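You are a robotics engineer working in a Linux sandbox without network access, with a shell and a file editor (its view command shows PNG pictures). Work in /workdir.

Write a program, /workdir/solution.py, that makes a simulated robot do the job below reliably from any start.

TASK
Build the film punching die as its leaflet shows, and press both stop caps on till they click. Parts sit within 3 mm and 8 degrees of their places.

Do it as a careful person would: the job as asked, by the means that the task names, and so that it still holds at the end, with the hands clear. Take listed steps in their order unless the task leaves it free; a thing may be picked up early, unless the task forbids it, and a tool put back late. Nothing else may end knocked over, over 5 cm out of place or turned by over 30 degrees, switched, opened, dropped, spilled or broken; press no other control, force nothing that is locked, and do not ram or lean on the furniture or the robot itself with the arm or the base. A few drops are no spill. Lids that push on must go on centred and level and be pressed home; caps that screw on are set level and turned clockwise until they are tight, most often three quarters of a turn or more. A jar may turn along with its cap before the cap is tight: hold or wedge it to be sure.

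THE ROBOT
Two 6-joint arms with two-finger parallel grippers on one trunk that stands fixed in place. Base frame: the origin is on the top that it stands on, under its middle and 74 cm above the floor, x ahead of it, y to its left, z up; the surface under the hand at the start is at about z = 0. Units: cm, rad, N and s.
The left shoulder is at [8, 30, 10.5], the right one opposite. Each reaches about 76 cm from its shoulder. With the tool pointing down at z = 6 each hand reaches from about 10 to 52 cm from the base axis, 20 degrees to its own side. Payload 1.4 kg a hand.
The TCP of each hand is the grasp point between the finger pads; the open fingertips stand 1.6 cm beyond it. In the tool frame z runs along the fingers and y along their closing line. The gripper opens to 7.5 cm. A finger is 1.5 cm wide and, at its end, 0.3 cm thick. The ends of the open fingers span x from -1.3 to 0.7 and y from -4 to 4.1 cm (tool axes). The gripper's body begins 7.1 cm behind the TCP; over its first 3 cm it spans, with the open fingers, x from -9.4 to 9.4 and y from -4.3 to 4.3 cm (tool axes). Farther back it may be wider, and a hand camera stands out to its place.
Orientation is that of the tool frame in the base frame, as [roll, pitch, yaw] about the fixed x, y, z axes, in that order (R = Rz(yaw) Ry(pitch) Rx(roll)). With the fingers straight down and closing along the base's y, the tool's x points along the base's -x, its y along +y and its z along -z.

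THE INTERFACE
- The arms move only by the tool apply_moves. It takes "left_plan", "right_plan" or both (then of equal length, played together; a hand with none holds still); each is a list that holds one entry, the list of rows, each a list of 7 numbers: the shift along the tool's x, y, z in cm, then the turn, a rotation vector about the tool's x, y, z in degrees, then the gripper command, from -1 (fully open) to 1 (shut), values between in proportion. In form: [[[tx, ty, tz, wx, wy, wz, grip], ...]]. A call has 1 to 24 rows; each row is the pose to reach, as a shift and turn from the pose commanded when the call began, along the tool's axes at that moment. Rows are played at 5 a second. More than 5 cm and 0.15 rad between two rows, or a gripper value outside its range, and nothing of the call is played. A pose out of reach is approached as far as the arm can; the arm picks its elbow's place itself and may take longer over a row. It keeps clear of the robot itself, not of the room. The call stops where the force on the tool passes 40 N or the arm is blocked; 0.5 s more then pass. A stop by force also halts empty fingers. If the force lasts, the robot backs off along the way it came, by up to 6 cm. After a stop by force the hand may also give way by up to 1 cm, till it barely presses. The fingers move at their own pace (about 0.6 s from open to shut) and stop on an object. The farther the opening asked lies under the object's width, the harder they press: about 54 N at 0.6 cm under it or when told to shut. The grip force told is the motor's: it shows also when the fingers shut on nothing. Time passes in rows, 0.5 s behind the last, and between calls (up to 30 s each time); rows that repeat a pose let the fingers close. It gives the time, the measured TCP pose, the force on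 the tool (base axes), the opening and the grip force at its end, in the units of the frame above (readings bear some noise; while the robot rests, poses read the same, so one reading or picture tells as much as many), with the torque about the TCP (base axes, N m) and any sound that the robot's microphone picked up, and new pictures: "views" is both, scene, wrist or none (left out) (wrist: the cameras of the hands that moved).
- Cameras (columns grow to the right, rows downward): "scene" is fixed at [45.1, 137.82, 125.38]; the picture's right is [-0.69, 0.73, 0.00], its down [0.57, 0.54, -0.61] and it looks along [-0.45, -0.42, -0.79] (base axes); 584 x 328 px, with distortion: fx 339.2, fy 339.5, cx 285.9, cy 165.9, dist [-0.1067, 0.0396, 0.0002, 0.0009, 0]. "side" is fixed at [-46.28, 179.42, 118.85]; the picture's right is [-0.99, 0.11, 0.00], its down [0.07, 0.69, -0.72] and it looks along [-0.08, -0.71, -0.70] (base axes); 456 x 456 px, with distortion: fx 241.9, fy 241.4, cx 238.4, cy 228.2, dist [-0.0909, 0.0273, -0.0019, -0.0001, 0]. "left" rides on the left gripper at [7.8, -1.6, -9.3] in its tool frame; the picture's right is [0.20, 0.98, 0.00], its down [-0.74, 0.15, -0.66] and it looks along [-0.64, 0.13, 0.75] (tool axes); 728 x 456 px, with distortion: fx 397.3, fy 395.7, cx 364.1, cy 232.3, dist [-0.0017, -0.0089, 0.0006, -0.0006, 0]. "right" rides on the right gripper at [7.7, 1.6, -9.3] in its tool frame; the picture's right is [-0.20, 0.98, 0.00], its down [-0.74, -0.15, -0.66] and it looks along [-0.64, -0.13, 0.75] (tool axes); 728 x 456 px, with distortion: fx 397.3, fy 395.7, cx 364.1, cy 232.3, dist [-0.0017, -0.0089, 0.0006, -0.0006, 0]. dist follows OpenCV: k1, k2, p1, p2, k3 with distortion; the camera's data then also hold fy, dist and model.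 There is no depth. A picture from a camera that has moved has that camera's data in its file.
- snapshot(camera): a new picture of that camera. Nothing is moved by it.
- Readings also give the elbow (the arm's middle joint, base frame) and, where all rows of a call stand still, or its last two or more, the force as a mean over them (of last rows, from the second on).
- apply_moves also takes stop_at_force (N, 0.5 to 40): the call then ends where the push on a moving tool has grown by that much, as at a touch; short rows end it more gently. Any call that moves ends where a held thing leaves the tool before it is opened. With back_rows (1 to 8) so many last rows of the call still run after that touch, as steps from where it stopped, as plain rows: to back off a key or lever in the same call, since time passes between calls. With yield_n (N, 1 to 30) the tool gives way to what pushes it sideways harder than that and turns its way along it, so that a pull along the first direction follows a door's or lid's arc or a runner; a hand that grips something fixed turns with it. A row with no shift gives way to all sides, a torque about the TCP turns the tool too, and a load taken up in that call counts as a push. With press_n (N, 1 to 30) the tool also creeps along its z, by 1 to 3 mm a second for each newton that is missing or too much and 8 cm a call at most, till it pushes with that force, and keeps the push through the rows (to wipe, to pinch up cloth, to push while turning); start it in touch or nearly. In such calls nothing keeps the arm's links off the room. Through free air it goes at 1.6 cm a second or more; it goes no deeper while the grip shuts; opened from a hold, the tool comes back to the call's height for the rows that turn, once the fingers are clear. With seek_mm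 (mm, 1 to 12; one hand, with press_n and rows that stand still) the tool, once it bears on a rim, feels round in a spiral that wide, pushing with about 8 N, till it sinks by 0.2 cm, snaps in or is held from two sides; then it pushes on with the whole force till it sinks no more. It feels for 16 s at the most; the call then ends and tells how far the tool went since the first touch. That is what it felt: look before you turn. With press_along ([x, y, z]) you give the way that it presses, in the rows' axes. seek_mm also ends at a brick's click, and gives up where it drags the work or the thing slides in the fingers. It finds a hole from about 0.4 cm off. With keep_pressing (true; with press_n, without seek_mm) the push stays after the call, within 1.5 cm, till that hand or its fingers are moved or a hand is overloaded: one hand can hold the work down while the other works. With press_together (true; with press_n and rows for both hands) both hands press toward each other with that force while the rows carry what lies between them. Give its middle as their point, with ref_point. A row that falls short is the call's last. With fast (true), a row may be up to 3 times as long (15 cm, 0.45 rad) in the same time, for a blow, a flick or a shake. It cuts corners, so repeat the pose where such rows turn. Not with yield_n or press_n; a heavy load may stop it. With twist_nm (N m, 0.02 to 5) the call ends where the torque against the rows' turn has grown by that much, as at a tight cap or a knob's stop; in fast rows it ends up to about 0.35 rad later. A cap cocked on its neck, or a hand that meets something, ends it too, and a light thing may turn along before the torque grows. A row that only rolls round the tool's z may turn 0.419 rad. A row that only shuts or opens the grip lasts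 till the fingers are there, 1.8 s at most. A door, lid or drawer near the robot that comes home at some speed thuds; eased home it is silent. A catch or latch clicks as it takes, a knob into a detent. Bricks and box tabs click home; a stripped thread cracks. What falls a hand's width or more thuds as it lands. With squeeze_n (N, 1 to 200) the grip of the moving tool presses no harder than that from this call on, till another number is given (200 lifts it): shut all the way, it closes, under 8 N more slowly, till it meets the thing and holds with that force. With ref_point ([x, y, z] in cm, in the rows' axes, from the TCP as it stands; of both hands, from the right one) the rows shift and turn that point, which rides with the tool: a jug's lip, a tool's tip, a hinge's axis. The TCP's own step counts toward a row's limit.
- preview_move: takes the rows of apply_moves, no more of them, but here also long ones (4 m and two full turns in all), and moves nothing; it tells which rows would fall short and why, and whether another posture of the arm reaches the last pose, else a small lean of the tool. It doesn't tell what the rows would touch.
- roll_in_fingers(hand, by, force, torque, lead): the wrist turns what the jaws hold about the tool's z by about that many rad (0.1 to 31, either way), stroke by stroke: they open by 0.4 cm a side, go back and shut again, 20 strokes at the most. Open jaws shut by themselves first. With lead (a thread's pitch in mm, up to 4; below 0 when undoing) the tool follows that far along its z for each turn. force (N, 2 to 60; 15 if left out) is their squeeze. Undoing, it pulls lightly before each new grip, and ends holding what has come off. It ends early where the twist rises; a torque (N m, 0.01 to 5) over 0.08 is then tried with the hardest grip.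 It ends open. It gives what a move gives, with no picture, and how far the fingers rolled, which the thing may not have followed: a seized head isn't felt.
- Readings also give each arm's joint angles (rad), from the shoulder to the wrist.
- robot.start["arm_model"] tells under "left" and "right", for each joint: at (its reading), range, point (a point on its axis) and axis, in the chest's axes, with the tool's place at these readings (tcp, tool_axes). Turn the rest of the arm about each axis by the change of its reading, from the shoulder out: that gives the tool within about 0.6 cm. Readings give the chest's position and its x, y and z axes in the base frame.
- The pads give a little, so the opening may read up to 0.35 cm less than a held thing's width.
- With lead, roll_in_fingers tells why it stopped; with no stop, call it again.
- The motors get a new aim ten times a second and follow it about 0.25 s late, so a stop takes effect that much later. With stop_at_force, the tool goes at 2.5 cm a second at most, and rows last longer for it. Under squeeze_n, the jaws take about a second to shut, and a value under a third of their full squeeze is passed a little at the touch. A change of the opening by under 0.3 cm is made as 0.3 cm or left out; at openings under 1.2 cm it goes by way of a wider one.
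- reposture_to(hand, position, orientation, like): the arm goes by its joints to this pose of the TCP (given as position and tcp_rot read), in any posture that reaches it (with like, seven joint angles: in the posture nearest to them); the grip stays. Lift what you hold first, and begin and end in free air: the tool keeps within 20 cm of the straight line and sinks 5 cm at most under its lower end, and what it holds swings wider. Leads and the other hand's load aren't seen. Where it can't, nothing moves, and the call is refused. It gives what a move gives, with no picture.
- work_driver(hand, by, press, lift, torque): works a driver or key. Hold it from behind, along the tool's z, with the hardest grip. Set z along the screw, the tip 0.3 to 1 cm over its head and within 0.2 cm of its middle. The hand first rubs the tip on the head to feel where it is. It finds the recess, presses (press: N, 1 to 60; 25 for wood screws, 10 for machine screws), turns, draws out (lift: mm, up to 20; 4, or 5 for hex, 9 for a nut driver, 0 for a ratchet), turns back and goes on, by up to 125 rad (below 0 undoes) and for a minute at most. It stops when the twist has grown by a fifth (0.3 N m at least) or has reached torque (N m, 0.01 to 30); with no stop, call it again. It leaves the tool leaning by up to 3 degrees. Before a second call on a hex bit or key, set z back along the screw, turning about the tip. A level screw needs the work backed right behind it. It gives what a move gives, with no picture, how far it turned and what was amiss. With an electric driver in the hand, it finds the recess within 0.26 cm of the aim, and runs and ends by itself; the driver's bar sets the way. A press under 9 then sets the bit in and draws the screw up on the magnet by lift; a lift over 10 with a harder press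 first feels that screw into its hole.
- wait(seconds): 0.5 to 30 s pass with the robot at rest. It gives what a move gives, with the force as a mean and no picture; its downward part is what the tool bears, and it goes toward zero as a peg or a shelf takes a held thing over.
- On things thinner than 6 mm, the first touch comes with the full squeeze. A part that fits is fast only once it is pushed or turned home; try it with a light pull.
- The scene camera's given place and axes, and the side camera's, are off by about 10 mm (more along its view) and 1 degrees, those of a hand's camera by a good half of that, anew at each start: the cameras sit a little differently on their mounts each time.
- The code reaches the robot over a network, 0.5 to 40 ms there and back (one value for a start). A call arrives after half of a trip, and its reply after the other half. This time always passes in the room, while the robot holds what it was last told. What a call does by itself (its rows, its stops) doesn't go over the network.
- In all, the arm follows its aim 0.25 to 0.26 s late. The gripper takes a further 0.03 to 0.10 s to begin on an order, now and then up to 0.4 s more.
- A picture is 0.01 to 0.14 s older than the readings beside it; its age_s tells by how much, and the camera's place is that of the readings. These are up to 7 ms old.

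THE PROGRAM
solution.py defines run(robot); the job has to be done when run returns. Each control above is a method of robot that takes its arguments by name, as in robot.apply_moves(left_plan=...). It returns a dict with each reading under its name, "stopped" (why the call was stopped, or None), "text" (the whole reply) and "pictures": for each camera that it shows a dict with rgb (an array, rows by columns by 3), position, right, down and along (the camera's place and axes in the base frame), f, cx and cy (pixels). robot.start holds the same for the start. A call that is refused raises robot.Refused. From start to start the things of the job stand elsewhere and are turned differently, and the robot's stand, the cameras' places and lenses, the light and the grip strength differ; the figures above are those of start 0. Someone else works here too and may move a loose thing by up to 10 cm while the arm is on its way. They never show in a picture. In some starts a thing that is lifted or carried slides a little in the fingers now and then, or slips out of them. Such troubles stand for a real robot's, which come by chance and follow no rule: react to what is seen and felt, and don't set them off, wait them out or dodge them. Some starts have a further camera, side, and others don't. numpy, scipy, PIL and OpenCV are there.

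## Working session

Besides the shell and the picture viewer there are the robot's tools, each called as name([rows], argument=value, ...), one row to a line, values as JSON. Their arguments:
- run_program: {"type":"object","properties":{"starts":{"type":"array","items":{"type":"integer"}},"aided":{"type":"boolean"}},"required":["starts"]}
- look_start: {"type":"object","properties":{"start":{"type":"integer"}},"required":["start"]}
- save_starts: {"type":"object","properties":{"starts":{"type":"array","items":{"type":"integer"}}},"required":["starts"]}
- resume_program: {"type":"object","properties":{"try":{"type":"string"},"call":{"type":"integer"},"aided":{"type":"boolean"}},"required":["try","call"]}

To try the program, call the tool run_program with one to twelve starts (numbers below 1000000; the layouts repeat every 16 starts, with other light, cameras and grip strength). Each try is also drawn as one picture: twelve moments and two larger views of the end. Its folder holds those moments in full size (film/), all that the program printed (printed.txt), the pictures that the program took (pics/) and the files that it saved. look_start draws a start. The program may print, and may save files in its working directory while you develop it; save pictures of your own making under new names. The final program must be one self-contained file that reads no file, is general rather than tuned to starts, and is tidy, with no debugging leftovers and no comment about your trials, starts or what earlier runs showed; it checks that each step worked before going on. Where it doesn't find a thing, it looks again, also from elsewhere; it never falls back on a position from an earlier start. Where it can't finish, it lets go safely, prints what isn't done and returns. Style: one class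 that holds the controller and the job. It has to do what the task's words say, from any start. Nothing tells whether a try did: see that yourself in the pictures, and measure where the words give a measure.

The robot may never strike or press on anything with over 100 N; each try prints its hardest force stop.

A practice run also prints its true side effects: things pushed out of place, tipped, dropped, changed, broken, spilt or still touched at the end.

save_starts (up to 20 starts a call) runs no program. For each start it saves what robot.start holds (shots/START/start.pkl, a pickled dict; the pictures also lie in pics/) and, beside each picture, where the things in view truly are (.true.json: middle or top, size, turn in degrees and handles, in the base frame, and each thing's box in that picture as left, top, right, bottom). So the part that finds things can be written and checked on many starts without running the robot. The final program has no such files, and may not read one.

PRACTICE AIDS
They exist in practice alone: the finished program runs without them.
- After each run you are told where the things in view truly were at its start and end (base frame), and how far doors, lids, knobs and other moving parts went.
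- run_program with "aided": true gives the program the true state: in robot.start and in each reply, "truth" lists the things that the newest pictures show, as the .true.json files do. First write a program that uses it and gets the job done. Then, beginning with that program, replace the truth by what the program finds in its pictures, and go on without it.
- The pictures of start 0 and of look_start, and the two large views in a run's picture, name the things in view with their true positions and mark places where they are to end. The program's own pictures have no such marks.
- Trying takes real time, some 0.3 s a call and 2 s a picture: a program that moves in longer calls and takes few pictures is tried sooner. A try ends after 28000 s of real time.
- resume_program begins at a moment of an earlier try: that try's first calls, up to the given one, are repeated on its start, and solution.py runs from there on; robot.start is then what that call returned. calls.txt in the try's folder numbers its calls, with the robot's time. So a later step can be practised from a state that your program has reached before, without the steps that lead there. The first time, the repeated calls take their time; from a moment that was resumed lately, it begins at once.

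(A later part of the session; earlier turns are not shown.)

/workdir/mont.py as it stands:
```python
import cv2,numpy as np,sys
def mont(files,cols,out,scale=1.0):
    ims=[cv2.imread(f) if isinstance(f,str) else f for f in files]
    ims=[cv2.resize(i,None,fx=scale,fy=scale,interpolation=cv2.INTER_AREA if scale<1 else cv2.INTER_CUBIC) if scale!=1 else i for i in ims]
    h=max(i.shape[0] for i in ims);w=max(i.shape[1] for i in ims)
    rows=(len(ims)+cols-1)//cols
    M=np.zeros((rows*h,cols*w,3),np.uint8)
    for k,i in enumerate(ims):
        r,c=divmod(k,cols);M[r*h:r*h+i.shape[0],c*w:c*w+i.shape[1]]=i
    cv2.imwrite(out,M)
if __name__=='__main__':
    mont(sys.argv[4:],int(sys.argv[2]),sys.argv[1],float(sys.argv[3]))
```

```bash
cd /workdir; for r in 021_start11 022_start20 022_start29 031_start216 031_start218 031_start219 031_start221 032_start216 032_start230 036_start244 036_start248 036_start251 036_start253; do echo == $r; grep -v "fit\|>>\|offset\|press\|ENTERED\|CHECKP" runs/$r/log.txt | grep -B2 -A7 "plate slipped" | grep "PLAN\|PICKED\|slipped\|THINGS\|HEIGHT" | cut -c1-130; done; sed -n 1,133p src/d_arm.py
```

```text
== 021_start11
[454] PLAN top plate [28.34 39.88] left cost 2.4 pitch -0.00 grasp 0 0 
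[473] PICKED width 4.76 hold (0.06 0.06 0.14|0.0 -0.2 -0.1)
[474] SETBACK the top plate slipped out of the fingers
[486] THINGS [('base', 'fixed', [26.3, 10.5]), ('die plate', 'seated', [26.3, 10.5]), ('guide plate', 'seated', [26.3, 10.5]), ('t
[489] PLAN top plate [30.87 26.98] left cost 3.5 pitch -0.17 grasp 24 3 
[503] PLAN top plate [30.81 26.94] left cost 3.1 pitch -0.00 grasp 21 0 
[523] PICKED width 4.76 hold (-0.07 0.05 -0.79|-0.0 -0.1 0.0)
[546] HEIGHT top plate 0.03 TRUE [27.5, 10.5, 6.6] yaw 90.0 tilt 0
== 022_start20
[142] PICKED width 5.59 hold (0.06 0.05 0.02|-0.0 -0.0 0.0)
[143] SETBACK the die plate slipped out of the fingers
[155] THINGS [('die plate', 'lost', [29.4, 28.7]), ('base', 'fixed', [27.2, 0.8]), ('guide plate', 'loose', [9.8, 5.5]), ('top pla
[183] THINGS [('die plate', 'lost', [29.4, 28.7]), ('base', 'fixed', [27.2, 0.8]), ('guide plate', 'loose', [9.8, 5.5]), ('top pla
[211] THINGS [('die plate', 'lost', [29.4, 28.7]), ('base', 'fixed', [27.2, 0.8]), ('guide plate', 'loose', [9.8, 5.5]), ('top pla
== 022_start29
[352] PLAN die plate [36.09 36.91] left cost 7.4 pitch -0.00 grasp 2 2 
[371] PICKED width 5.58 hold (0.05 0.04 0.08|-0.0 0.2 0.1)
[372] SETBACK the die plate slipped out of the fingers
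[383] THINGS [('base', 'fixed', [27.9, 10.8]), ('die plate', 'lost', [35.9, 36.9]), ('rack', 'fixed', [27.3, -9.7]), ('top plate',
[411] THINGS [('base', 'fixed', [27.9, 10.8]), ('die plate', 'lost', [35.9, 36.9]), ('rack', 'fixed', [27.3, -9.7]), ('top plate',
[439] THINGS [('base', 'fixed', [27.9, 10.8]), ('die plate', 'lost', [35.9, 36.9]), ('rack', 'fixed', [27.3, -9.7]), ('top plate',
== 031_start216
[164] PLAN guide plate [13.51  4.  ] left cost 1.9 pitch 0.00 grasp 24 24 STAGE [28. 23.] guide plate
[177] SETBACK the guide plate slipped out of the fingers
[188] THINGS [('guide plate', 'loose', [17.3, 10.5])]
[193] PLAN guide plate [17.31 10.49] left cost 2.5 pitch 0.00 grasp 24 24 STAGE [28.   23.17] guide plate
[207] PICKED width 5.58 hold (-0.02 0.00 -0.10|-0.0 -0.0 0.0)
[222] PLAN guide plate [28.02 23.1 ] left cost 3.4 pitch 0.00 grasp 0 0 
[236] PICKED width 5.58 hold (0.04 0.00 0.01|0.0 -0.2 0.0)
== 031_start218
[115] PLAN die plate [37.33 55.49] left cost 3.8 pitch 0.00 grasp 24 24 
[126] PICKED width 5.59 hold (0.01 0.00 0.03|0.0 0.0 0.0)
[127] SETBACK the die plate slipped out of the fingers
[138] THINGS [('die plate', 'loose', [35.6, 31.6])]
[140] PLAN die plate [35.57 31.62] left cost 11.0 pitch -0.35 grasp 38 38 
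[153] PICKED width 5.59 hold (-0.03 -0.00 -0.08|-0.0 -0.1 -0.0)
[172] HEIGHT die plate 0.03 TRUE [27.5, 30.5, 2.7] yaw -90.0 tilt 0
[176] PLAN guide plate [10.42 49.59] left cost 2.4 pitch 0.00 grasp 0 0 
== 031_start219
[156] PLAN guide plate [12.5   7.72] left cost 2.7 pitch 0.00 grasp 0 0 
[170] PICKED width 5.58 hold (-0.11 0.00 -0.09|0.0 -0.4 0.0)
[171] SETBACK the guide plate slipped out of the fingers
[182] THINGS [('guide plate', 'loose', [17.3, 13.0])]
[184] PLAN guide plate [17.32 13.02] left cost 3.3 pitch 0.00 grasp 0 0 
[198] PICKED width 5.58 hold (-0.06 0.00 -0.06|0.0 -0.2 0.0)
[222] HEIGHT guide plate 0.04 TRUE [27.5, 10.5, 3.6] yaw -90.0 tilt 0
[226] PLAN pilot punch [13.84 -4.11] left cost 2.9 pitch 0.00 grasp 112 16 
== 031_start221
[146] PLAN die plate [37.9  30.95] left cost 3.2 pitch 0.00 grasp 0 0 
[159] SETBACK the die plate slipped out of the fingers
[170] THINGS [('die plate', 'loose', [38.0, 30.4])]
[172] PLAN die plate [38.   30.37] left cost 3.6 pitch 0.00 grasp 0 0 
[183] PICKED width 5.59 hold (0.08 0.00 -0.08|0.0 0.2 0.0)
[205] HEIGHT die plate 0.0 TRUE [27.5, 10.5, 2.7] yaw -90.0 tilt 0
[209] PLAN guide plate [20.29 32.16] left cost 5.7 pitch -0.35 grasp 36 36 
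[220] PICKED width 5.58 hold (-0.03 -0.00 -0.07|-0.0 0.1 -0.0)
[221] SETBACK the guide plate slipped out of the fingers
[232] THINGS [('guide plate', 'loose', [36.3, 10.7])]
[234] PLAN guide plate [36.33 10.66] left cost 6.8 pitch 0.00 grasp 2 2 
[249] PICKED width 5.58 hold (-0.06 0.00 -0.11|0.0 -0.1 0.0)
[268] HEIGHT guide plate 0.03 TRUE [27.5, 10.4, 3.6] yaw -90.0 tilt 0
[272] PLAN pilot punch [19.27  6.57] left cost 2.5 pitch 0.00 grasp 112 16 
== 032_start216
[210] PLAN guide plate [23.98 27.09] left cost 3.1 pitch 0.00 grasp 0 0 
[224] PICKED width 5.58 hold (-0.03 0.00 -0.15|0.0 0.3 0.0)
[225] SETBACK the guide plate slipped out of the fingers
[235] THINGS [('guide plate', 'loose', [27.0, 21.7])]
[237] PLAN guide plate [27.05 21.7 ] left cost 3.7 pitch 0.00 grasp 0 0 
[250] PICKED width 5.58 hold (0.01 0.00 0.05|0.0 0.3 0.0)
[268] HEIGHT guide plate 0.01 TRUE [27.4, 0.4, 3.6] yaw -90.0 tilt 0
[276] HEIGHT guide plate -0.0 TRUE [27.4, 0.4, 3.6] yaw -90.0 tilt 0
== 032_start230
[456] PLAN top plate [42.78 12.07] left cost 3.4 pitch 0.00 grasp 0 0 
[470] SETBACK the top plate slipped out of the fingers
[485] THINGS [('top plate', 'loose', [42.9, 11.9])]
[489] PLAN top plate [42.85 11.9 ] left cost 3.9 pitch 0.00 grasp 0 0 
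[504] PICKED width 4.79 hold (-0.04 0.00 -0.12|0.0 0.1 0.0)
[538] HEIGHT top plate -0.02 TRUE [27.5, 20.5, 6.6] yaw -90.0 tilt 0
[542] PLAN cap [38.9  24.89] left cost 3.1 pitch 0.00 grasp 48 16 
== 036_start244
[129] PICKED width 5.58 hold (-0.07 0.00 -0.14|0.0 -0.1 0.0)
[130] SETBACK the die plate slipped out of the fingers
[141] THINGS [('die plate', 'loose', [31.1, 28.5])]
[143] PLAN die plate [31.09 28.48] left cost 3.6 pitch 0.00 grasp 0 0 
[158] PICKED width 5.58 hold (0.09 0.00 -0.15|0.0 0.2 0.0)
[183] HEIGHT die plate 0.01 TRUE [27.5, 0.5, 2.7] yaw -90.0 tilt 0
[225] PLAN guide plate [9.73 5.51] left cost 5.8 pitch 0.35 grasp 34 34 STAGE [28.   22.79] guide plate
[616] PLAN top plate [37.74  0.54] left cost 4.4 pitch 0.00 grasp 0 0 
[628] SETBACK the top plate slipped out of the fingers
[643] THINGS [('top plate', 'loose', [37.9, 1.0])]
[647] PLAN top plate [37.88  0.99] left cost 4.9 pitch 0.17 grasp 3 3 
[662] PICKED width 4.77 hold (-0.08 0.00 -0.14|0.0 0.0 0.0)
[681] HEIGHT top plate -0.01 TRUE [27.5, 0.5, 6.6] yaw -90.0 tilt 0
[686] PLAN cap [ 39.74 -13.9 ] right cost 5.7 pitch -0.17 grasp 154 98 
== 036_start248
[181] PLAN guide plate [27.93 27.03] left cost 3.2 pitch 0.00 grasp 0 0 
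[194] SETBACK the guide plate slipped out of the fingers
[205] THINGS [('guide plate', 'loose', [27.8, 27.4])]
[207] PLAN guide plate [27.81 27.41] left cost 3.8 pitch 0.00 grasp 0 0 
[221] PICKED width 5.59 hold (0.01 0.00 -0.07|0.0 0.1 0.0)
[241] HEIGHT guide plate 0.01 TRUE [27.5, 0.4, 3.6] yaw -90.0 tilt 0
[246] PLAN pilot punch [22.14 -0.49] right cost 8.1 pitch -0.35 grasp 100 20 
== 036_start251
[174] PLAN guide plate [12.46  7.73] left cost 2.7 pitch 0.00 grasp 0 0 
[187] PICKED width 5.59 hold (-0.09 0.00 -0.05|0.0 -0.2 0.0)
[188] SETBACK the guide plate slipped out of the fingers
[200] THINGS [('spring', 'loose', [14.6, 18.6])]
[227] THINGS [('spring', 'loose', [14.6, 18.6])]
[256] THINGS [('guide plate', 'loose', [20.0, 9.9])]
[256] PLAN none
== 036_start253
[178] PLAN guide plate [20.23 32.11] left cost 5.7 pitch -0.35 grasp 36 36 
[189] PICKED width 5.58 hold (0.00 -0.00 0.01|-0.0 0.1 0.0)
[190] SETBACK the guide plate slipped out of the fingers
[201] THINGS [('guide plate', 'loose', [35.7, 11.7])]
[201] PLAN none
[201] PLAN none
[228] THINGS [('guide plate', 'loose', [35.7, 11.7])]
[228] PLAN none


# ---------------------------------------------------------------- arm model

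JOINTS = [0, 1, 3, 4, 5, 6]
# An arm's errors: each joint's offset, its sag for each N m, and a twist of the hand on its flange.
USUAL_ERRORS = np.r_[np.zeros(6), np.array([0, 0.15, 0.15, 0.8, 0.8, 0]) * DEG, np.zeros(6)]
ERROR_SPREAD = np.r_[np.full(6, 2.5 * DEG), np.array([0.01, 0.15, 0.15, 0.5, 0.5, 0.01]) * DEG, np.full(3, 0.3), np.full(3, 0.3 * DEG)]
JOINT_PLAY = np.array([0.1, 0.1, 0.1, 0.15, 0.15, 0.15]) * DEG


def new_arm(start, hand):
    model, chest = start["arm_model"][hand], np.array(start["chest position"])
    axes = unit(np.array(model["axis"])[JOINTS])
    low, high = np.array(model["range"])[JOINTS].T
    tool = frame(Rotation.from_matrix(np.array(model["tool_axes"]).T).as_matrix(), np.array(model["tcp"]) + chest)
    return Bag(zero=np.array(model["at"])[JOINTS], low=low, high=high, axes=axes, points=np.array(model["point"])[JOINTS] + chest,
               crosses=np.cross(np.eye(3), axes[:, None]), tool=tool, errors=USUAL_ERRORS.copy())


def forward(arm, joints):
    """Tool pose, joint axes and points on them, for one set of joint angles or for many."""
    joints = np.asarray(joints, float)
    turn = np.broadcast_to(np.eye(3), joints.shape[:-1] + (3, 3))
    place, axes, points = np.zeros(joints.shape[:-1] + (3,)), [], []
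    for k in range(6):
        axes.append(turn @ arm.axes[k])
        points.append(turn @ arm.points[k] + place)
        angle = (joints[..., k] - arm.zero[k])[..., None, None]
        turn = turn @ (np.eye(3) + np.sin(angle) * arm.crosses[k] + (1 - np.cos(angle)) * arm.crosses[k] @ arm.crosses[k])
        place = points[-1] - turn @ arm.points[k]
    pose = np.zeros(joints.shape[:-1] + (4, 4))
    pose[..., :3, :3], pose[..., :3, 3], pose[..., 3, 3] = turn, place, 1
    return pose @ arm.tool, np.stack(axes, -2), np.stack(points, -2)


def inverse(arm, goal, joints=None, low=None, high=None):
    """Joint angles for one tool pose or for many, and how far each stays off (cm)."""
    low, high = (arm.low, arm.high) if low is None else (low, high)
    if joints is None:
        heading = np.arctan2(goal[..., 1, 3] - arm.points[0, 1], goal[..., 0, 3] - arm.points[0, 0])
        roll = (heading - np.arctan2(goal[..., 1, 1], goal[..., 0, 1]) + np.pi / 2 + np.pi) % (2 * np.pi) - np.pi
        joints = np.zeros(heading.shape + (6,)) + (0, 0.5, 1.6, 1.0, 1.57, 0)
        joints[..., 0], joints[..., 5] = heading * arm.axes[0, 2], np.clip(-roll * np.sign(arm.axes[5, 2]), -2, 2)
    joints = np.zeros(goal.shape[:-2] + (6,)) + joints
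    for _ in range(25):
        pose, axes, points = forward(arm, joints)
        turn = turn_of(goal[..., :3, :3] @ np.swapaxes(pose[..., :3, :3], -1, -2))
        miss = np.concatenate([goal[..., :3, 3] - pose[..., :3, 3], 20 * turn], -1)
        if norm(miss).max() < 1e-3:
            break
        slopes = np.concatenate([np.cross(axes, pose[..., None, :3, 3] - points), 20 * axes], -1)
        step = np.linalg.solve(slopes @ np.swapaxes(slopes, -1, -2) + np.eye(6), slopes @ miss[..., None])[..., 0]
        joints = np.clip(joints + step / np.maximum(1, np.abs(step).max(-1, keepdims=True) / 0.4), low, high)
    return joints, norm(miss)


def gravity(arm, joints):
    """About the torques (N m) that the arm's own weight puts on its joints."""
    pose, axes, points = forward(arm, joints)
    middles = (points[..., 1:5, :] + points[..., 2:, :]) / 2
    centres = np.concatenate([middles, (pose @ (-3.0, 0, -10, 1))[..., None, :3]], -2)
    weights = np.triu(np.ones((6, 6)))[:, 1:] * (14.7, 9.8, 4.4, 3.9, 7.8)
    levers = weights @ centres - weights.sum(1)[:, None] * points
    return (np.cross(levers, -UP) * axes).sum(-1) / 100


def true_tool(arm, joints, errors=None, torques=None):
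    """Where the tool is when the joints read so."""
    errors = arm.errors if errors is None else errors
    torques = gravity(arm, joints) if torques is None else torques
    return forward(arm, joints + errors[:6] + errors[6:12] * torques)[0] @ untwist(errors[12:])


def joints_for(arm, goal, joints=None):
    """What the joints must read for the tool to be at one pose or many, and how far it stays off."""
    bias = arm.errors[:6] + arm.errors[6:12] * gravity(arm, arm.zero if joints is None else joints)
    goal = goal @ inv(untwist(arm.errors[12:]))
    true, miss = inverse(arm, goal, None if joints is None else joints + bias, arm.low + bias - 0.02, arm.high + bias + 0.02)
    joints = true - arm.errors[:6] - arm.errors[6:12] * gravity(arm, true - bias)
    return joints, miss + 30 * np.maximum(0, np.maximum(arm.low - joints, joints - arm.high).max(-1))


def play_about(arm, joints, origin):
    """Covariance of the twist about origin that the joints' play causes."""
    _, axes, points = forward(arm, joints)
    effect = np.c_[np.cross(axes, origin[:3, 3] - points) @ origin[:3, :3], axes @ origin[:3, :3]] * JOINT_PLAY[:, None]
    return effect.T @ effect + np.diag(np.square([0.02] * 3 + [0.03 * DEG] * 3))


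def new_sighting(arm, view, camera, mark, pose, info):
    """A mark's pose as one picture shows it, with its weights."""
    cover = inv(info + np.diag(1 / np.square([3, 3, 3, 0.3, 0.3, 0.3]))) + play_about(arm, view.joints, pose)
    return Bag(hand=view.hand, joints=view.joints, torques=gravity(arm, view.joints), mark=mark, seen=inv(camera) @ pose,
               weights=inv(np.linalg.cholesky(cover)), miss=0.0)


def calibrate(arms, sightings):
    """Fits the arms' errors and the places of the marks (things that lie flat) to all sightings."""
    marks = list({id(s.mark): s.mark for s in sightings}.values())
    index = {id(mark): k for k, mark in enumerate(marks)}
    size = len(USUAL_ERRORS)
    groups = []
    for k, hand in enumerate(HANDS):
        own = [s for s in sightings if s.hand == hand]
        if own:
            groups.append(Bag(arm=arms[hand], own=own, span=slice(k * size, (k + 1) * size), marks=[index[id(s.mark)] for s in own],
                              **{name: np.array([getattr(s, name) for s in own]) for name in ("joints", "torques", "seen", "weights")}))

    def misses(x):
        poses = np.array([flat(*place) for place in x[2 * size:].reshape(-1, 3)])
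        seen = [true_tool(g.arm, g.joints, x[g.span], g.torques) @ g.arm.mount @ g.seen for g in groups]
        return np.vstack([(g.weights @ twist(inv(pose) @ poses[g.marks])[..., None])[..., 0] for g, pose in zip(groups, seen)])

    x = np.concatenate([arms[hand].errors for hand in HANDS] + [(*mark.pose[:2, 3], yaw_of(mark.pose)) for mark in marks])
    usual = np.r_[USUAL_ERRORS, USUAL_ERRORS, x[2 * size:]]
    prior = np.diag(1 / np.square(np.r_[ERROR_SPREAD, ERROR_SPREAD, np.full(3 * len(marks), 30.0)]))
    for _ in range(12):
        miss = misses(x)
        slopes = np.stack([(misses(x + 1e-5 * way) - miss).ravel() / 1e-5 for way in np.eye(len(x))], 1)
        scale = max(4.0, 1.5 * np.median(norm(miss)))
        weight = np.repeat(1 / (1 + np.square(norm(miss) / scale)), 6)
        normal = slopes.T @ (slopes * weight[:, None]) + prior
        step = np.linalg.solve(normal, prior @ (usual - x) - slopes.T @ (weight * miss.ravel()))
        x = x + step
        if step @ normal @ step < 0.5:
            break
    for sighting, miss in zip([s for g in groups for s in g.own], norm(misses(x))):
        sighting.miss = miss
    for g in groups:
        g.arm.errors = x[g.span]
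    for mark, place in zip(marks, x[2 * size:].reshape(-1, 3)):
        mark.pose = flat(*place)
```

```bash
cd /workdir; sed -n 1,293p src/b_shapes.py
```

```text
# ---------------------------------------------------------------- shapes
# A shape has sharp edges (sample points and directions), rods (cylinders along z of the rods' frame, whose
# outline depends on the eye) and convex solids (half-spaces) that hide things and stand in the way.

def new_shape():
    return Bag(points=np.zeros((0, 3)), ways=np.zeros((0, 3)), rods=[], rod_frame=np.eye(4), solids=[], corners=np.zeros((0, 3)))


def moved(shape, pose):
    return Bag(points=carry(pose, shape.points), ways=shape.ways @ pose[:3, :3].T, rods=shape.rods, rod_frame=pose @ shape.rod_frame,
               solids=[planes @ inv(pose) for planes in shape.solids], corners=carry(pose, shape.corners))


def add_line(shape, a, b, gap=0.3):
    a, b = np.array(a, float), np.array(b, float)
    count = max(3, int(norm(b - a) / gap))
    along = np.arange(1, count + 1)[:, None] / (count + 1)
    shape.points = np.vstack([shape.points, a + along * (b - a)])
    shape.ways = np.vstack([shape.ways, np.tile(unit(b - a), (count, 1))])


def oblong(x, y, length, width):
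    return np.array([(x + a * length / 2, y + b * width / 2) for a, b in ((-1, -1), (1, -1), (1, 1), (-1, 1))])


def circle(x, y, radius, count=16):
    angle = np.arange(count) * 2 * np.pi / count
    return np.c_[x + radius * np.cos(angle), y + radius * np.sin(angle)]


def add_outline(shape, outline, z, gap=0.25):
    for a, b in zip(outline, np.roll(outline, -1, 0)):
        add_line(shape, (*a, z), (*b, z), gap)


def add_ring(shape, x, y, radius, z, count=16):
    ring = circle(0, 0, 1, count)
    shape.points = np.vstack([shape.points, np.c_[ring * radius + (x, y), np.full(count, z)]])
    shape.ways = np.vstack([shape.ways, np.c_[-ring[:, 1], ring[:, 0], np.zeros(count)]])


def add_solid(shape, corners):
    shape.solids.append(np.unique(ConvexHull(corners).equations.round(6), axis=0))
    shape.corners = np.vstack([shape.corners, corners])


def add_prism(shape, outline, low, high):
    add_solid(shape, np.array([(x, y, z) for x, y in outline for z in (low, high)]))


def add_block(shape, outline, low, high, gap, foot_gap=None):
    add_prism(shape, outline, low, high)
    add_outline(shape, outline, high, gap)
    if foot_gap:
        add_outline(shape, outline, low, foot_gap)


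def add_rod(shape, x, y, radius, low, high, gap=0.2):
    shape.rods.append((x, y, radius, np.linspace(low, high, max(3, int((high - low) / gap)) + 2)[1:-1]))
    add_prism(shape, circle(x, y, radius), low, high)


BASE_TOP, PILLAR_TOP, PILLAR_Y, DOWEL_Y = 2.2, 8.5, 7.8, 5.0
RACK_TOP, RACK_DOWELS = 1.6, ((-2.6, 2.4), (-2.6, -2.4))
WINDOW_AT, SQUARE_AT, PILOT_AT = (1.95, -0.7), (-1.3, -0.2), (-3.3, 0.9)
PUNCH_TALL, SHANK = 3.3, 1.5


def base_shape():
    shape = new_shape()
    add_block(shape, oblong(0, 0, 8.4, 19.2), 0.6, BASE_TOP, 0.45)
    add_prism(shape, oblong(0, 0, 9.0, 19.8), 0, 0.6)
    for side in (-1, 1):
        add_rod(shape, 0, side * PILLAR_Y, 0.6, BASE_TOP, PILLAR_TOP - 0.15, 0.45)
        add_ring(shape, 0, side * PILLAR_Y, 0.45, PILLAR_TOP)
        add_ring(shape, 0, side * DOWEL_Y, 0.42, BASE_TOP, 20)
        for x in (-3.2, 3.2):
            add_ring(shape, x, side * 8.4, 0.35, BASE_TOP + 0.03, 12)
    return shape


def rack_shape():
    shape = new_shape()
    add_block(shape, oblong(0, 0, 8.8, 13.2), 0, RACK_TOP, 0.45, 0.9)
    add_outline(shape, oblong(2.4, 4.2, 2.27, 2.66), RACK_TOP)
    add_outline(shape, oblong(2.4, -0.4, 1.16, 1.16), RACK_TOP)
    add_ring(shape, 2.4, -4.4, 0.375, RACK_TOP, 12)
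    for y in (-5.6, 5.6):
        add_ring(shape, -3.4, y, 0.35, RACK_TOP + 0.03, 12)
    return shape


def plate_shape(thick):
    shape = new_shape()
    add_block(shape, oblong(0, 0, 12.0, 5.6), 0, thick, 0.4, 0.8)
    for x in (-DOWEL_Y, DOWEL_Y):
        add_ring(shape, x, 0, 0.43, thick)
    add_outline(shape, oblong(*WINDOW_AT, 2.56, 2.18), thick)
    add_outline(shape, oblong(*SQUARE_AT, 1.06, 1.06), thick, 0.2)
    add_ring(shape, *PILOT_AT, 0.32, thick, 12)
    return shape


def top_plate_shape():
    shape = new_shape()
    add_block(shape, oblong(0, 0, 18.4, 4.8), 0, 1.2, 0.45, 0.9)
    for x in (-PILLAR_Y, PILLAR_Y):
        add_ring(shape, x, 0, 0.64, 1.2, 24)
    return shape


def dowel_shape():
    shape = new_shape()
    add_rod(shape, 0, 0, 0.4, 0.12, 3.88)
    for radius, z in ((0.28, 4.0), (0.4, 3.88), (0.4, 0.12)):
        add_ring(shape, 0, 0, radius, z)
    return shape


def block_punch_shape(length, width, pose=np.eye(4)):
    """Its sides mirror what is round them, so it is mostly the upper faces that count."""
    shape = new_shape()
    for inset, low, high in ((0.02, SHANK, PUNCH_TALL), (0.48, 0, SHANK)):
        corners = carry(pose, [(x, y, z) for x, y in oblong(0, 0, length - inset, width - inset) for z in (low, high)])
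        low, high = corners.min(0), corners.max(0)
        add_block(shape, oblong(*(low + high)[:2] / 2, *(high - low)[:2]), low[2], high[2], 0.1, 0.3 if inset > 0.1 else 0.6)
    return shape


def pilot_shape(gap=0.5):
    shape = new_shape()
    add_rod(shape, 0, 0, 0.65, SHANK, PUNCH_TALL - 0.12, gap)
    add_rod(shape, 0, 0, 0.28, 0, SHANK, gap)
    add_ring(shape, 0, 0, 0.53, PUNCH_TALL, 24)
    add_ring(shape, 0, 0, 0.65, PUNCH_TALL - 0.12, 32)
    add_ring(shape, 0, 0, 0.28, 0, 12)
    if gap < 0.5:
        add_ring(shape, 0, 0, 0.65, SHANK, 32)
    return shape


def spring_shape():
    shape = new_shape()
    add_rod(shape, 0, 0, 1.05, 0.2, 3.5)
    add_ring(shape, 0, 0, 0.68, 3.6)
    add_ring(shape, 0, 0, 1.07, 3.5, 24)
    add_ring(shape, 0, 0, 1.05, 0.2, 24)
    return shape


def cap_shape():
    shape = new_shape()
    add_rod(shape, 0, 0, 1.0, 0, 1.47)
    add_prism(shape, circle(0, 0, 0.7), 1.47, 1.8)
    add_ring(shape, 0, 0, 0.7, 1.8, 12)
    add_ring(shape, 0, 0, 0.99, 1.47, 24)
    add_ring(shape, 0, 0, 0.99, 0, 32)
    add_ring(shape, 0, 0, 0.61, 0, 24)
    return shape


# Where the fingertips are seen to end, and where they touch.
TIP, TOUCH = 1.6, 2.0
# Cuts through a finger: height over its tip, front x, back x, thickness.
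FINGER = np.array([(0.0, 0.7, -0.8, 0.174), (2.674, 0.728, -3.1, 0.638), (6.0, 0.763, -6.2, 2.012), (8.7, 0.8, -9.4, 3.1)])


def hand_shape(opening):
    """The gripper as something that hides things from its own camera, in the tool frame."""
    shape = new_shape()
    for side in (-1, 1):
        for cuts in (FINGER[:2], FINGER[1:]):
            add_solid(shape, np.array([(x, side * (opening / 2 + y), TIP - h) for h, front, back, thick in cuts
                                       for x in (front, back) for y in (-0.1, thick)]))
    add_prism(shape, oblong(-4.2, 0, 10.6, 14), -10, -6.1)
    return shape


def finger_outline(opening):
    """The edges of the fingers that stand out against the background."""
    shape = new_shape()
    for side in (-1, 1):
        pad = side * opening / 2
        outer = [(front, pad + side * thick, TIP - h) for h, front, _, thick in FINGER]
        add_line(shape, outer[0], outer[1], 0.15)
        add_line(shape, outer[1], outer[2], 0.25)
        add_line(shape, (0.7, pad, TIP + 0.018), (0.7, pad + side * 0.2, TIP + 0.018))
        if opening > 5:
            add_line(shape, (-1.134, pad, TIP - 0.3), (-3.839, pad + side * 0.017, TIP - 4))
            add_line(shape, (0.6, pad - side * 0.1, TIP), (-0.5, pad - side * 0.1, TIP), 0.2)
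    return shape


def edge_samples(shape, eye):
    points, ways, eye = [shape.points], [shape.ways], carry(inv(shape.rod_frame), eye)
    for x, y, radius, heights in shape.rods:
        toward = eye[:2] - (x, y)
        spread = np.arccos(min(1.0, radius / norm(toward)))
        for angle in np.arctan2(toward[1], toward[0]) + np.array([-spread, spread]):
            foot = np.array([x + radius * np.cos(angle), y + radius * np.sin(angle), 0])
            points.append(carry(shape.rod_frame, foot + heights[:, None] * UP))
            ways.append(np.tile(shape.rod_frame[:3, 2], (len(heights), 1)))
    return np.vstack(points), np.vstack(ways)


def hidden(shape, pose, eye, points, margin=0.06):
    """Which of the points a shape, grown by a margin, hides from the eye."""
    back = inv(pose)
    eye, rays = carry(back, eye), (points - eye) @ pose[:3, :3]
    out = np.zeros(len(points), bool)
    for planes in shape.solids:
        slope = rays @ planes[:, :3].T
        cross = -(planes[:, :3] @ eye + planes[:, 3] - margin) / np.where(np.abs(slope) < 1e-9, 1e-9, slope)
        enter = np.where(slope <= -1e-9, cross, 0).max(1)
        leave = np.where(slope > -1e-9, cross, 1).min(1)
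        out |= np.maximum(enter, 0) < np.minimum(leave, 1)
    return out


def gap_to(shape, pose, points):
    """How far the points lie outside a shape. Heights are known best, so a gap over it counts fourfold."""
    local = carry(inv(pose), points)
    weights = [1 + 3 * (planes[:, :3] @ pose[2, :3] > 0.9) for planes in shape.solids]
    return np.min([((local @ planes[:, :3].T + planes[:, 3]) * weight).max(-1) for planes, weight in zip(shape.solids, weights)], 0)


def hand_points(opening):
    """Points on the fingers and on the underside of the gripper and its camera, in the tool frame."""
    points = [(x, y, -7.1) for x in np.linspace(-9.4, 1.5, 8) for y in np.linspace(-4.3, 4.3, 6)]
    points += [(x, y, z) for x, z in ((3, -8), (4.6, -8), (6.2, -8), (7.8, -7.8), (9.6, -9.0)) for y in np.linspace(-3, 3, 5)]
    for h in (TIP - TOUCH, 0, 0.5, 1.1, 1.8, 2.7, 3.6, 4.5, 5.5, 6.5):
        back, thick = -0.8 - 1.32 * max(h, 0), np.interp(h, FINGER[:, 0], FINGER[:, 3])
        points += [(x, side * (opening / 2 + y), TIP - h) for x in np.linspace(back, 0.7, 3 + int(1.3 * h)) for y in (-0.1, thick) for side in (-1, 1)]
    return np.array(points)


# Points round and under each of the wrist's joints, with room to spare.
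WRIST = np.vstack([np.c_[circle(0, 0, 7.5, 10), np.full(10, -3.5)], np.c_[circle(0, 0, 3, 6), np.full(6, -6)]])


def kind(part, shape, colour, top, outline, turns):
    """What a thing looks like from above: its colour, the height and outline of its top, and in how
    many turns it looks alike (0: round)."""
    tall = max(top, shape.corners[:, 2].max())
    return Bag(part=part, shape=shape, colour=colour, top=top, tall=tall, outline=outline, turns=turns, own=np.eye(4), then=None)


BLOCKS = {"square punch": (1.5, 1.5), "window punch": (3.0, 2.6)}
KINDS = {name: kind(name, *looks) for name, *looks in (
    ("base", base_shape(), "pale", BASE_TOP, oblong(0, 0, 8.4, 19.2), 2),
    ("rack", rack_shape(), "pale", RACK_TOP, oblong(0, 0, 8.8, 13.2), 1),
    ("dowel", dowel_shape(), "pale", 4.0, circle(0, 0, 0.4), 0),
    ("die plate", plate_shape(1.0), "dark", 1.0, oblong(0, 0, 12, 5.6), 1),
    ("guide plate", plate_shape(0.8), "yellow", 0.8, oblong(0, 0, 12, 5.6), 1),
    ("pilot punch", pilot_shape(), "pale", PUNCH_TALL, circle(0, 0, 0.65), 0),
    ("square punch", block_punch_shape(1.5, 1.5), "pale", PUNCH_TALL, oblong(0, 0, 1.5, 1.5), 4),
    ("window punch", block_punch_shape(3.0, 2.6), "pale", PUNCH_TALL, oblong(0, 0, 3.0, 2.6), 2),
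    ("spring", spring_shape(), "yellow", 3.7, circle(0, 0, 1.05), 0),
    ("top plate", top_plate_shape(), "red", 1.2, oblong(0, 0, 18.4, 4.8), 2),
    ("cap", cap_shape(), "dark", 1.6, circle(0, 0, 1.0), 0))}


def fallen(part, quarters, yaw, turns, then):
    """A small part that has been yawed and then tipped over about y by quarter turns. One quarter turn
    back makes it the kind named by then. The part's own frame lies at the pose own."""
    upright = KINDS[part]
    width = np.ptp(upright.outline @ flat(0, 0, yaw)[:2, :2].T, axis=0)
    turn = frame((0, quarters * np.pi / 2, 0)) @ flat(0, 0, yaw)
    if quarters == 1:
        own, outline = shift(-upright.tall / 2, 0, width[0] / 2) @ turn, oblong(0, 0, upright.tall, width[1])
        top = width[0] * (1 if upright.turns else 0.7)
    else:
        own, outline, top = shift(z=upright.tall) @ turn, oblong(0, 0, *width) if turns else upright.outline, upright.tall
    shape = block_punch_shape(*BLOCKS[part], own) if part in BLOCKS else moved(pilot_shape(0.15) if part == "pilot punch" else upright.shape, own)
    out = kind(part, shape, upright.colour, top, outline, turns)
    out.own, out.then = own, then
    return out


KINDS.update({f"{how} {part}": fallen(part, *rest) for how, part, *rest in (
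    ("lying", "dowel", 1, 0, 2, "dowel"),
    ("lying", "spring", 1, 0, 2, "spring"),
    ("lying", "cap", 1, 0, 1, "cap"),
    ("lying", "pilot punch", 1, 0, 1, "pilot punch"),
    ("lying", "square punch", 1, 0, 1, "square punch"),
    ("lying", "window punch", 1, np.pi / 2, 1, "window punch"),
    ("edgewise", "window punch", 1, 0, 1, "window punch"),
    ("upturned", "cap", 2, 0, 0, "lying cap"),
    ("upturned", "pilot punch", 2, 0, 0, "lying pilot punch"),
    ("upturned", "square punch", 2, 0, 4, "lying square punch"),
    ("upturned", "window punch", 2, np.pi / 2, 2, "lying window punch"))})
```

View /workdir/runs/041_start261/film.png

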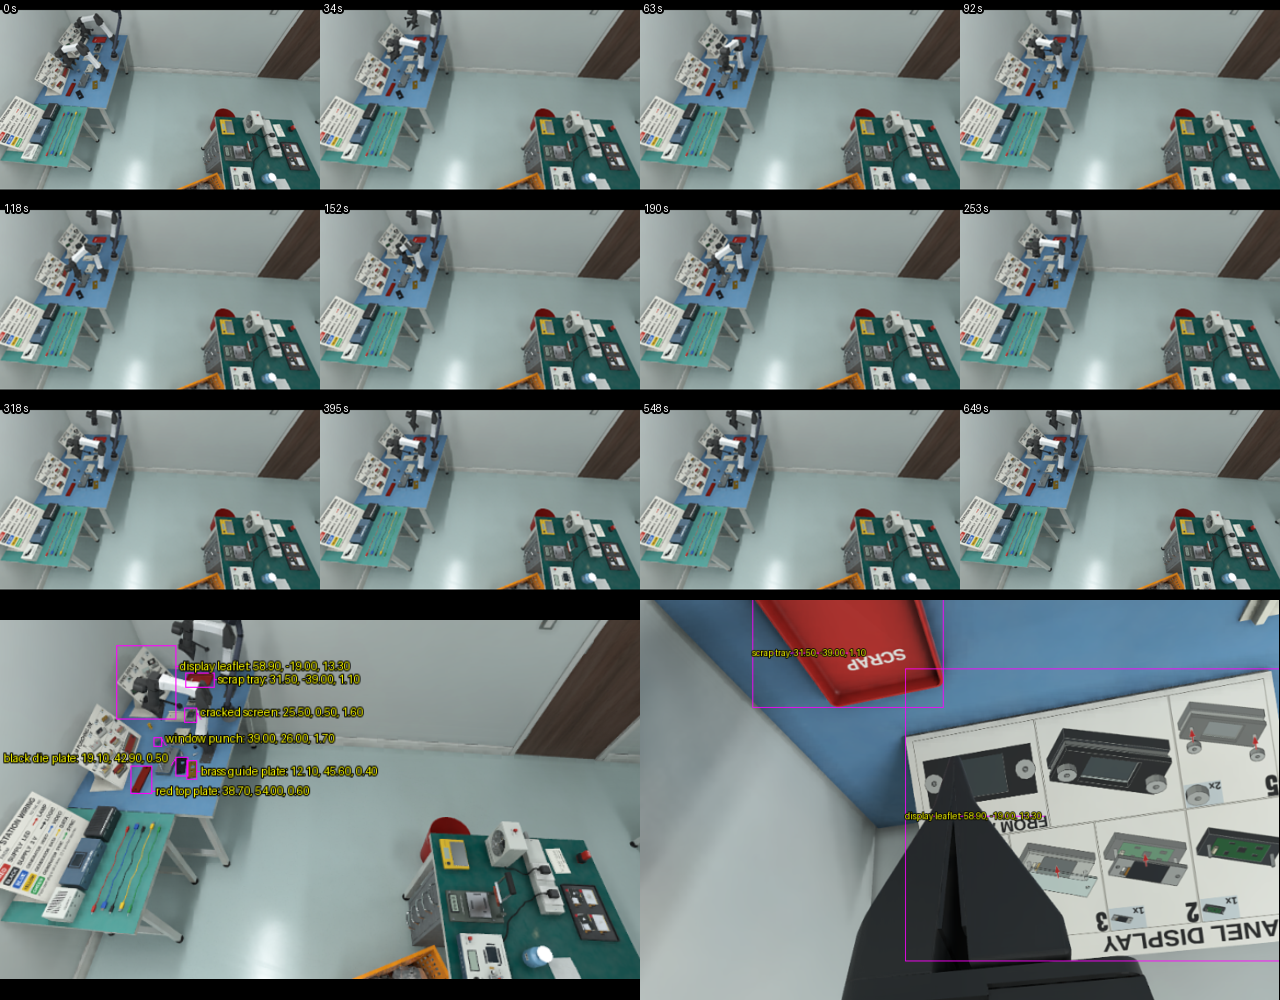

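```bash
cd /workdir; ls runs/041_start260/pics | head -30; cat crop.py
```

```text
000_left.json
000_left.png
000_right.json
000_right.png
000_scene.json
000_scene.png
000_side.json
000_side.png
005_left.json
005_left.png
007_left.json
007_left.png
009_left.json
009_left.png
013_left.json
013_left.png
016_left.json
016_left.png
018_left.json
018_left.png
021_right.json
021_right.png
023_right.json
023_right.png
025_right.json
025_right.png
029_right.json
029_right.png
032_right.json
032_right.png
import sys,cv2,glob
from mont import mont
# crop.py run cols x0 y0 x1 y1 scale n...
d=glob.glob('/workdir/runs/'+sys.argv[1]+'*')[0];cols=int(sys.argv[2]);x0,y0,x1,y1=[2*int(v) for v in sys.argv[3:7]];sc=float(sys.argv[7]);ims=[]
for n in sys.argv[8:]:
    im=cv2.imread(f'{d}/ov/{int(n):04d}.jpg')
    if im is None:
        g=glob.glob(f"{d}/pics/{int(n):03d}_*.png")
        if not g: continue
        im=cv2.resize(cv2.imread(g[0]),None,fx=2,fy=2,interpolation=2)
    im=im[y0:y1,x0:x1].copy();cv2.putText(im,n,(5,35),0,1.1,(0,255,255),2);ims.append(im)
mont(ims,cols,'/workdir/v/a.png',sc)
```

```bash
cd /workdir; python3 - <<'EOF'
import cv2,glob
from mont import mont
ims=[cv2.imread(f'runs/041_start260/pics/{n}.png') for n in ('009_left','013_left','025_right','029_right')]
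s=cv2.imread('start0/pics/000_side.png')[60:200,130:330]; ims.append(cv2.resize(s,(728,456),interpolation=2))
s=cv2.imread('runs/041_start260/pics/000_scene.png'); ims.append(cv2.resize(s[0:160,60:316],(728,456),interpolation=2))
mont(ims,2,'/workdir/v/a.png',0.9)
EOF
```

```text
(no output)
```

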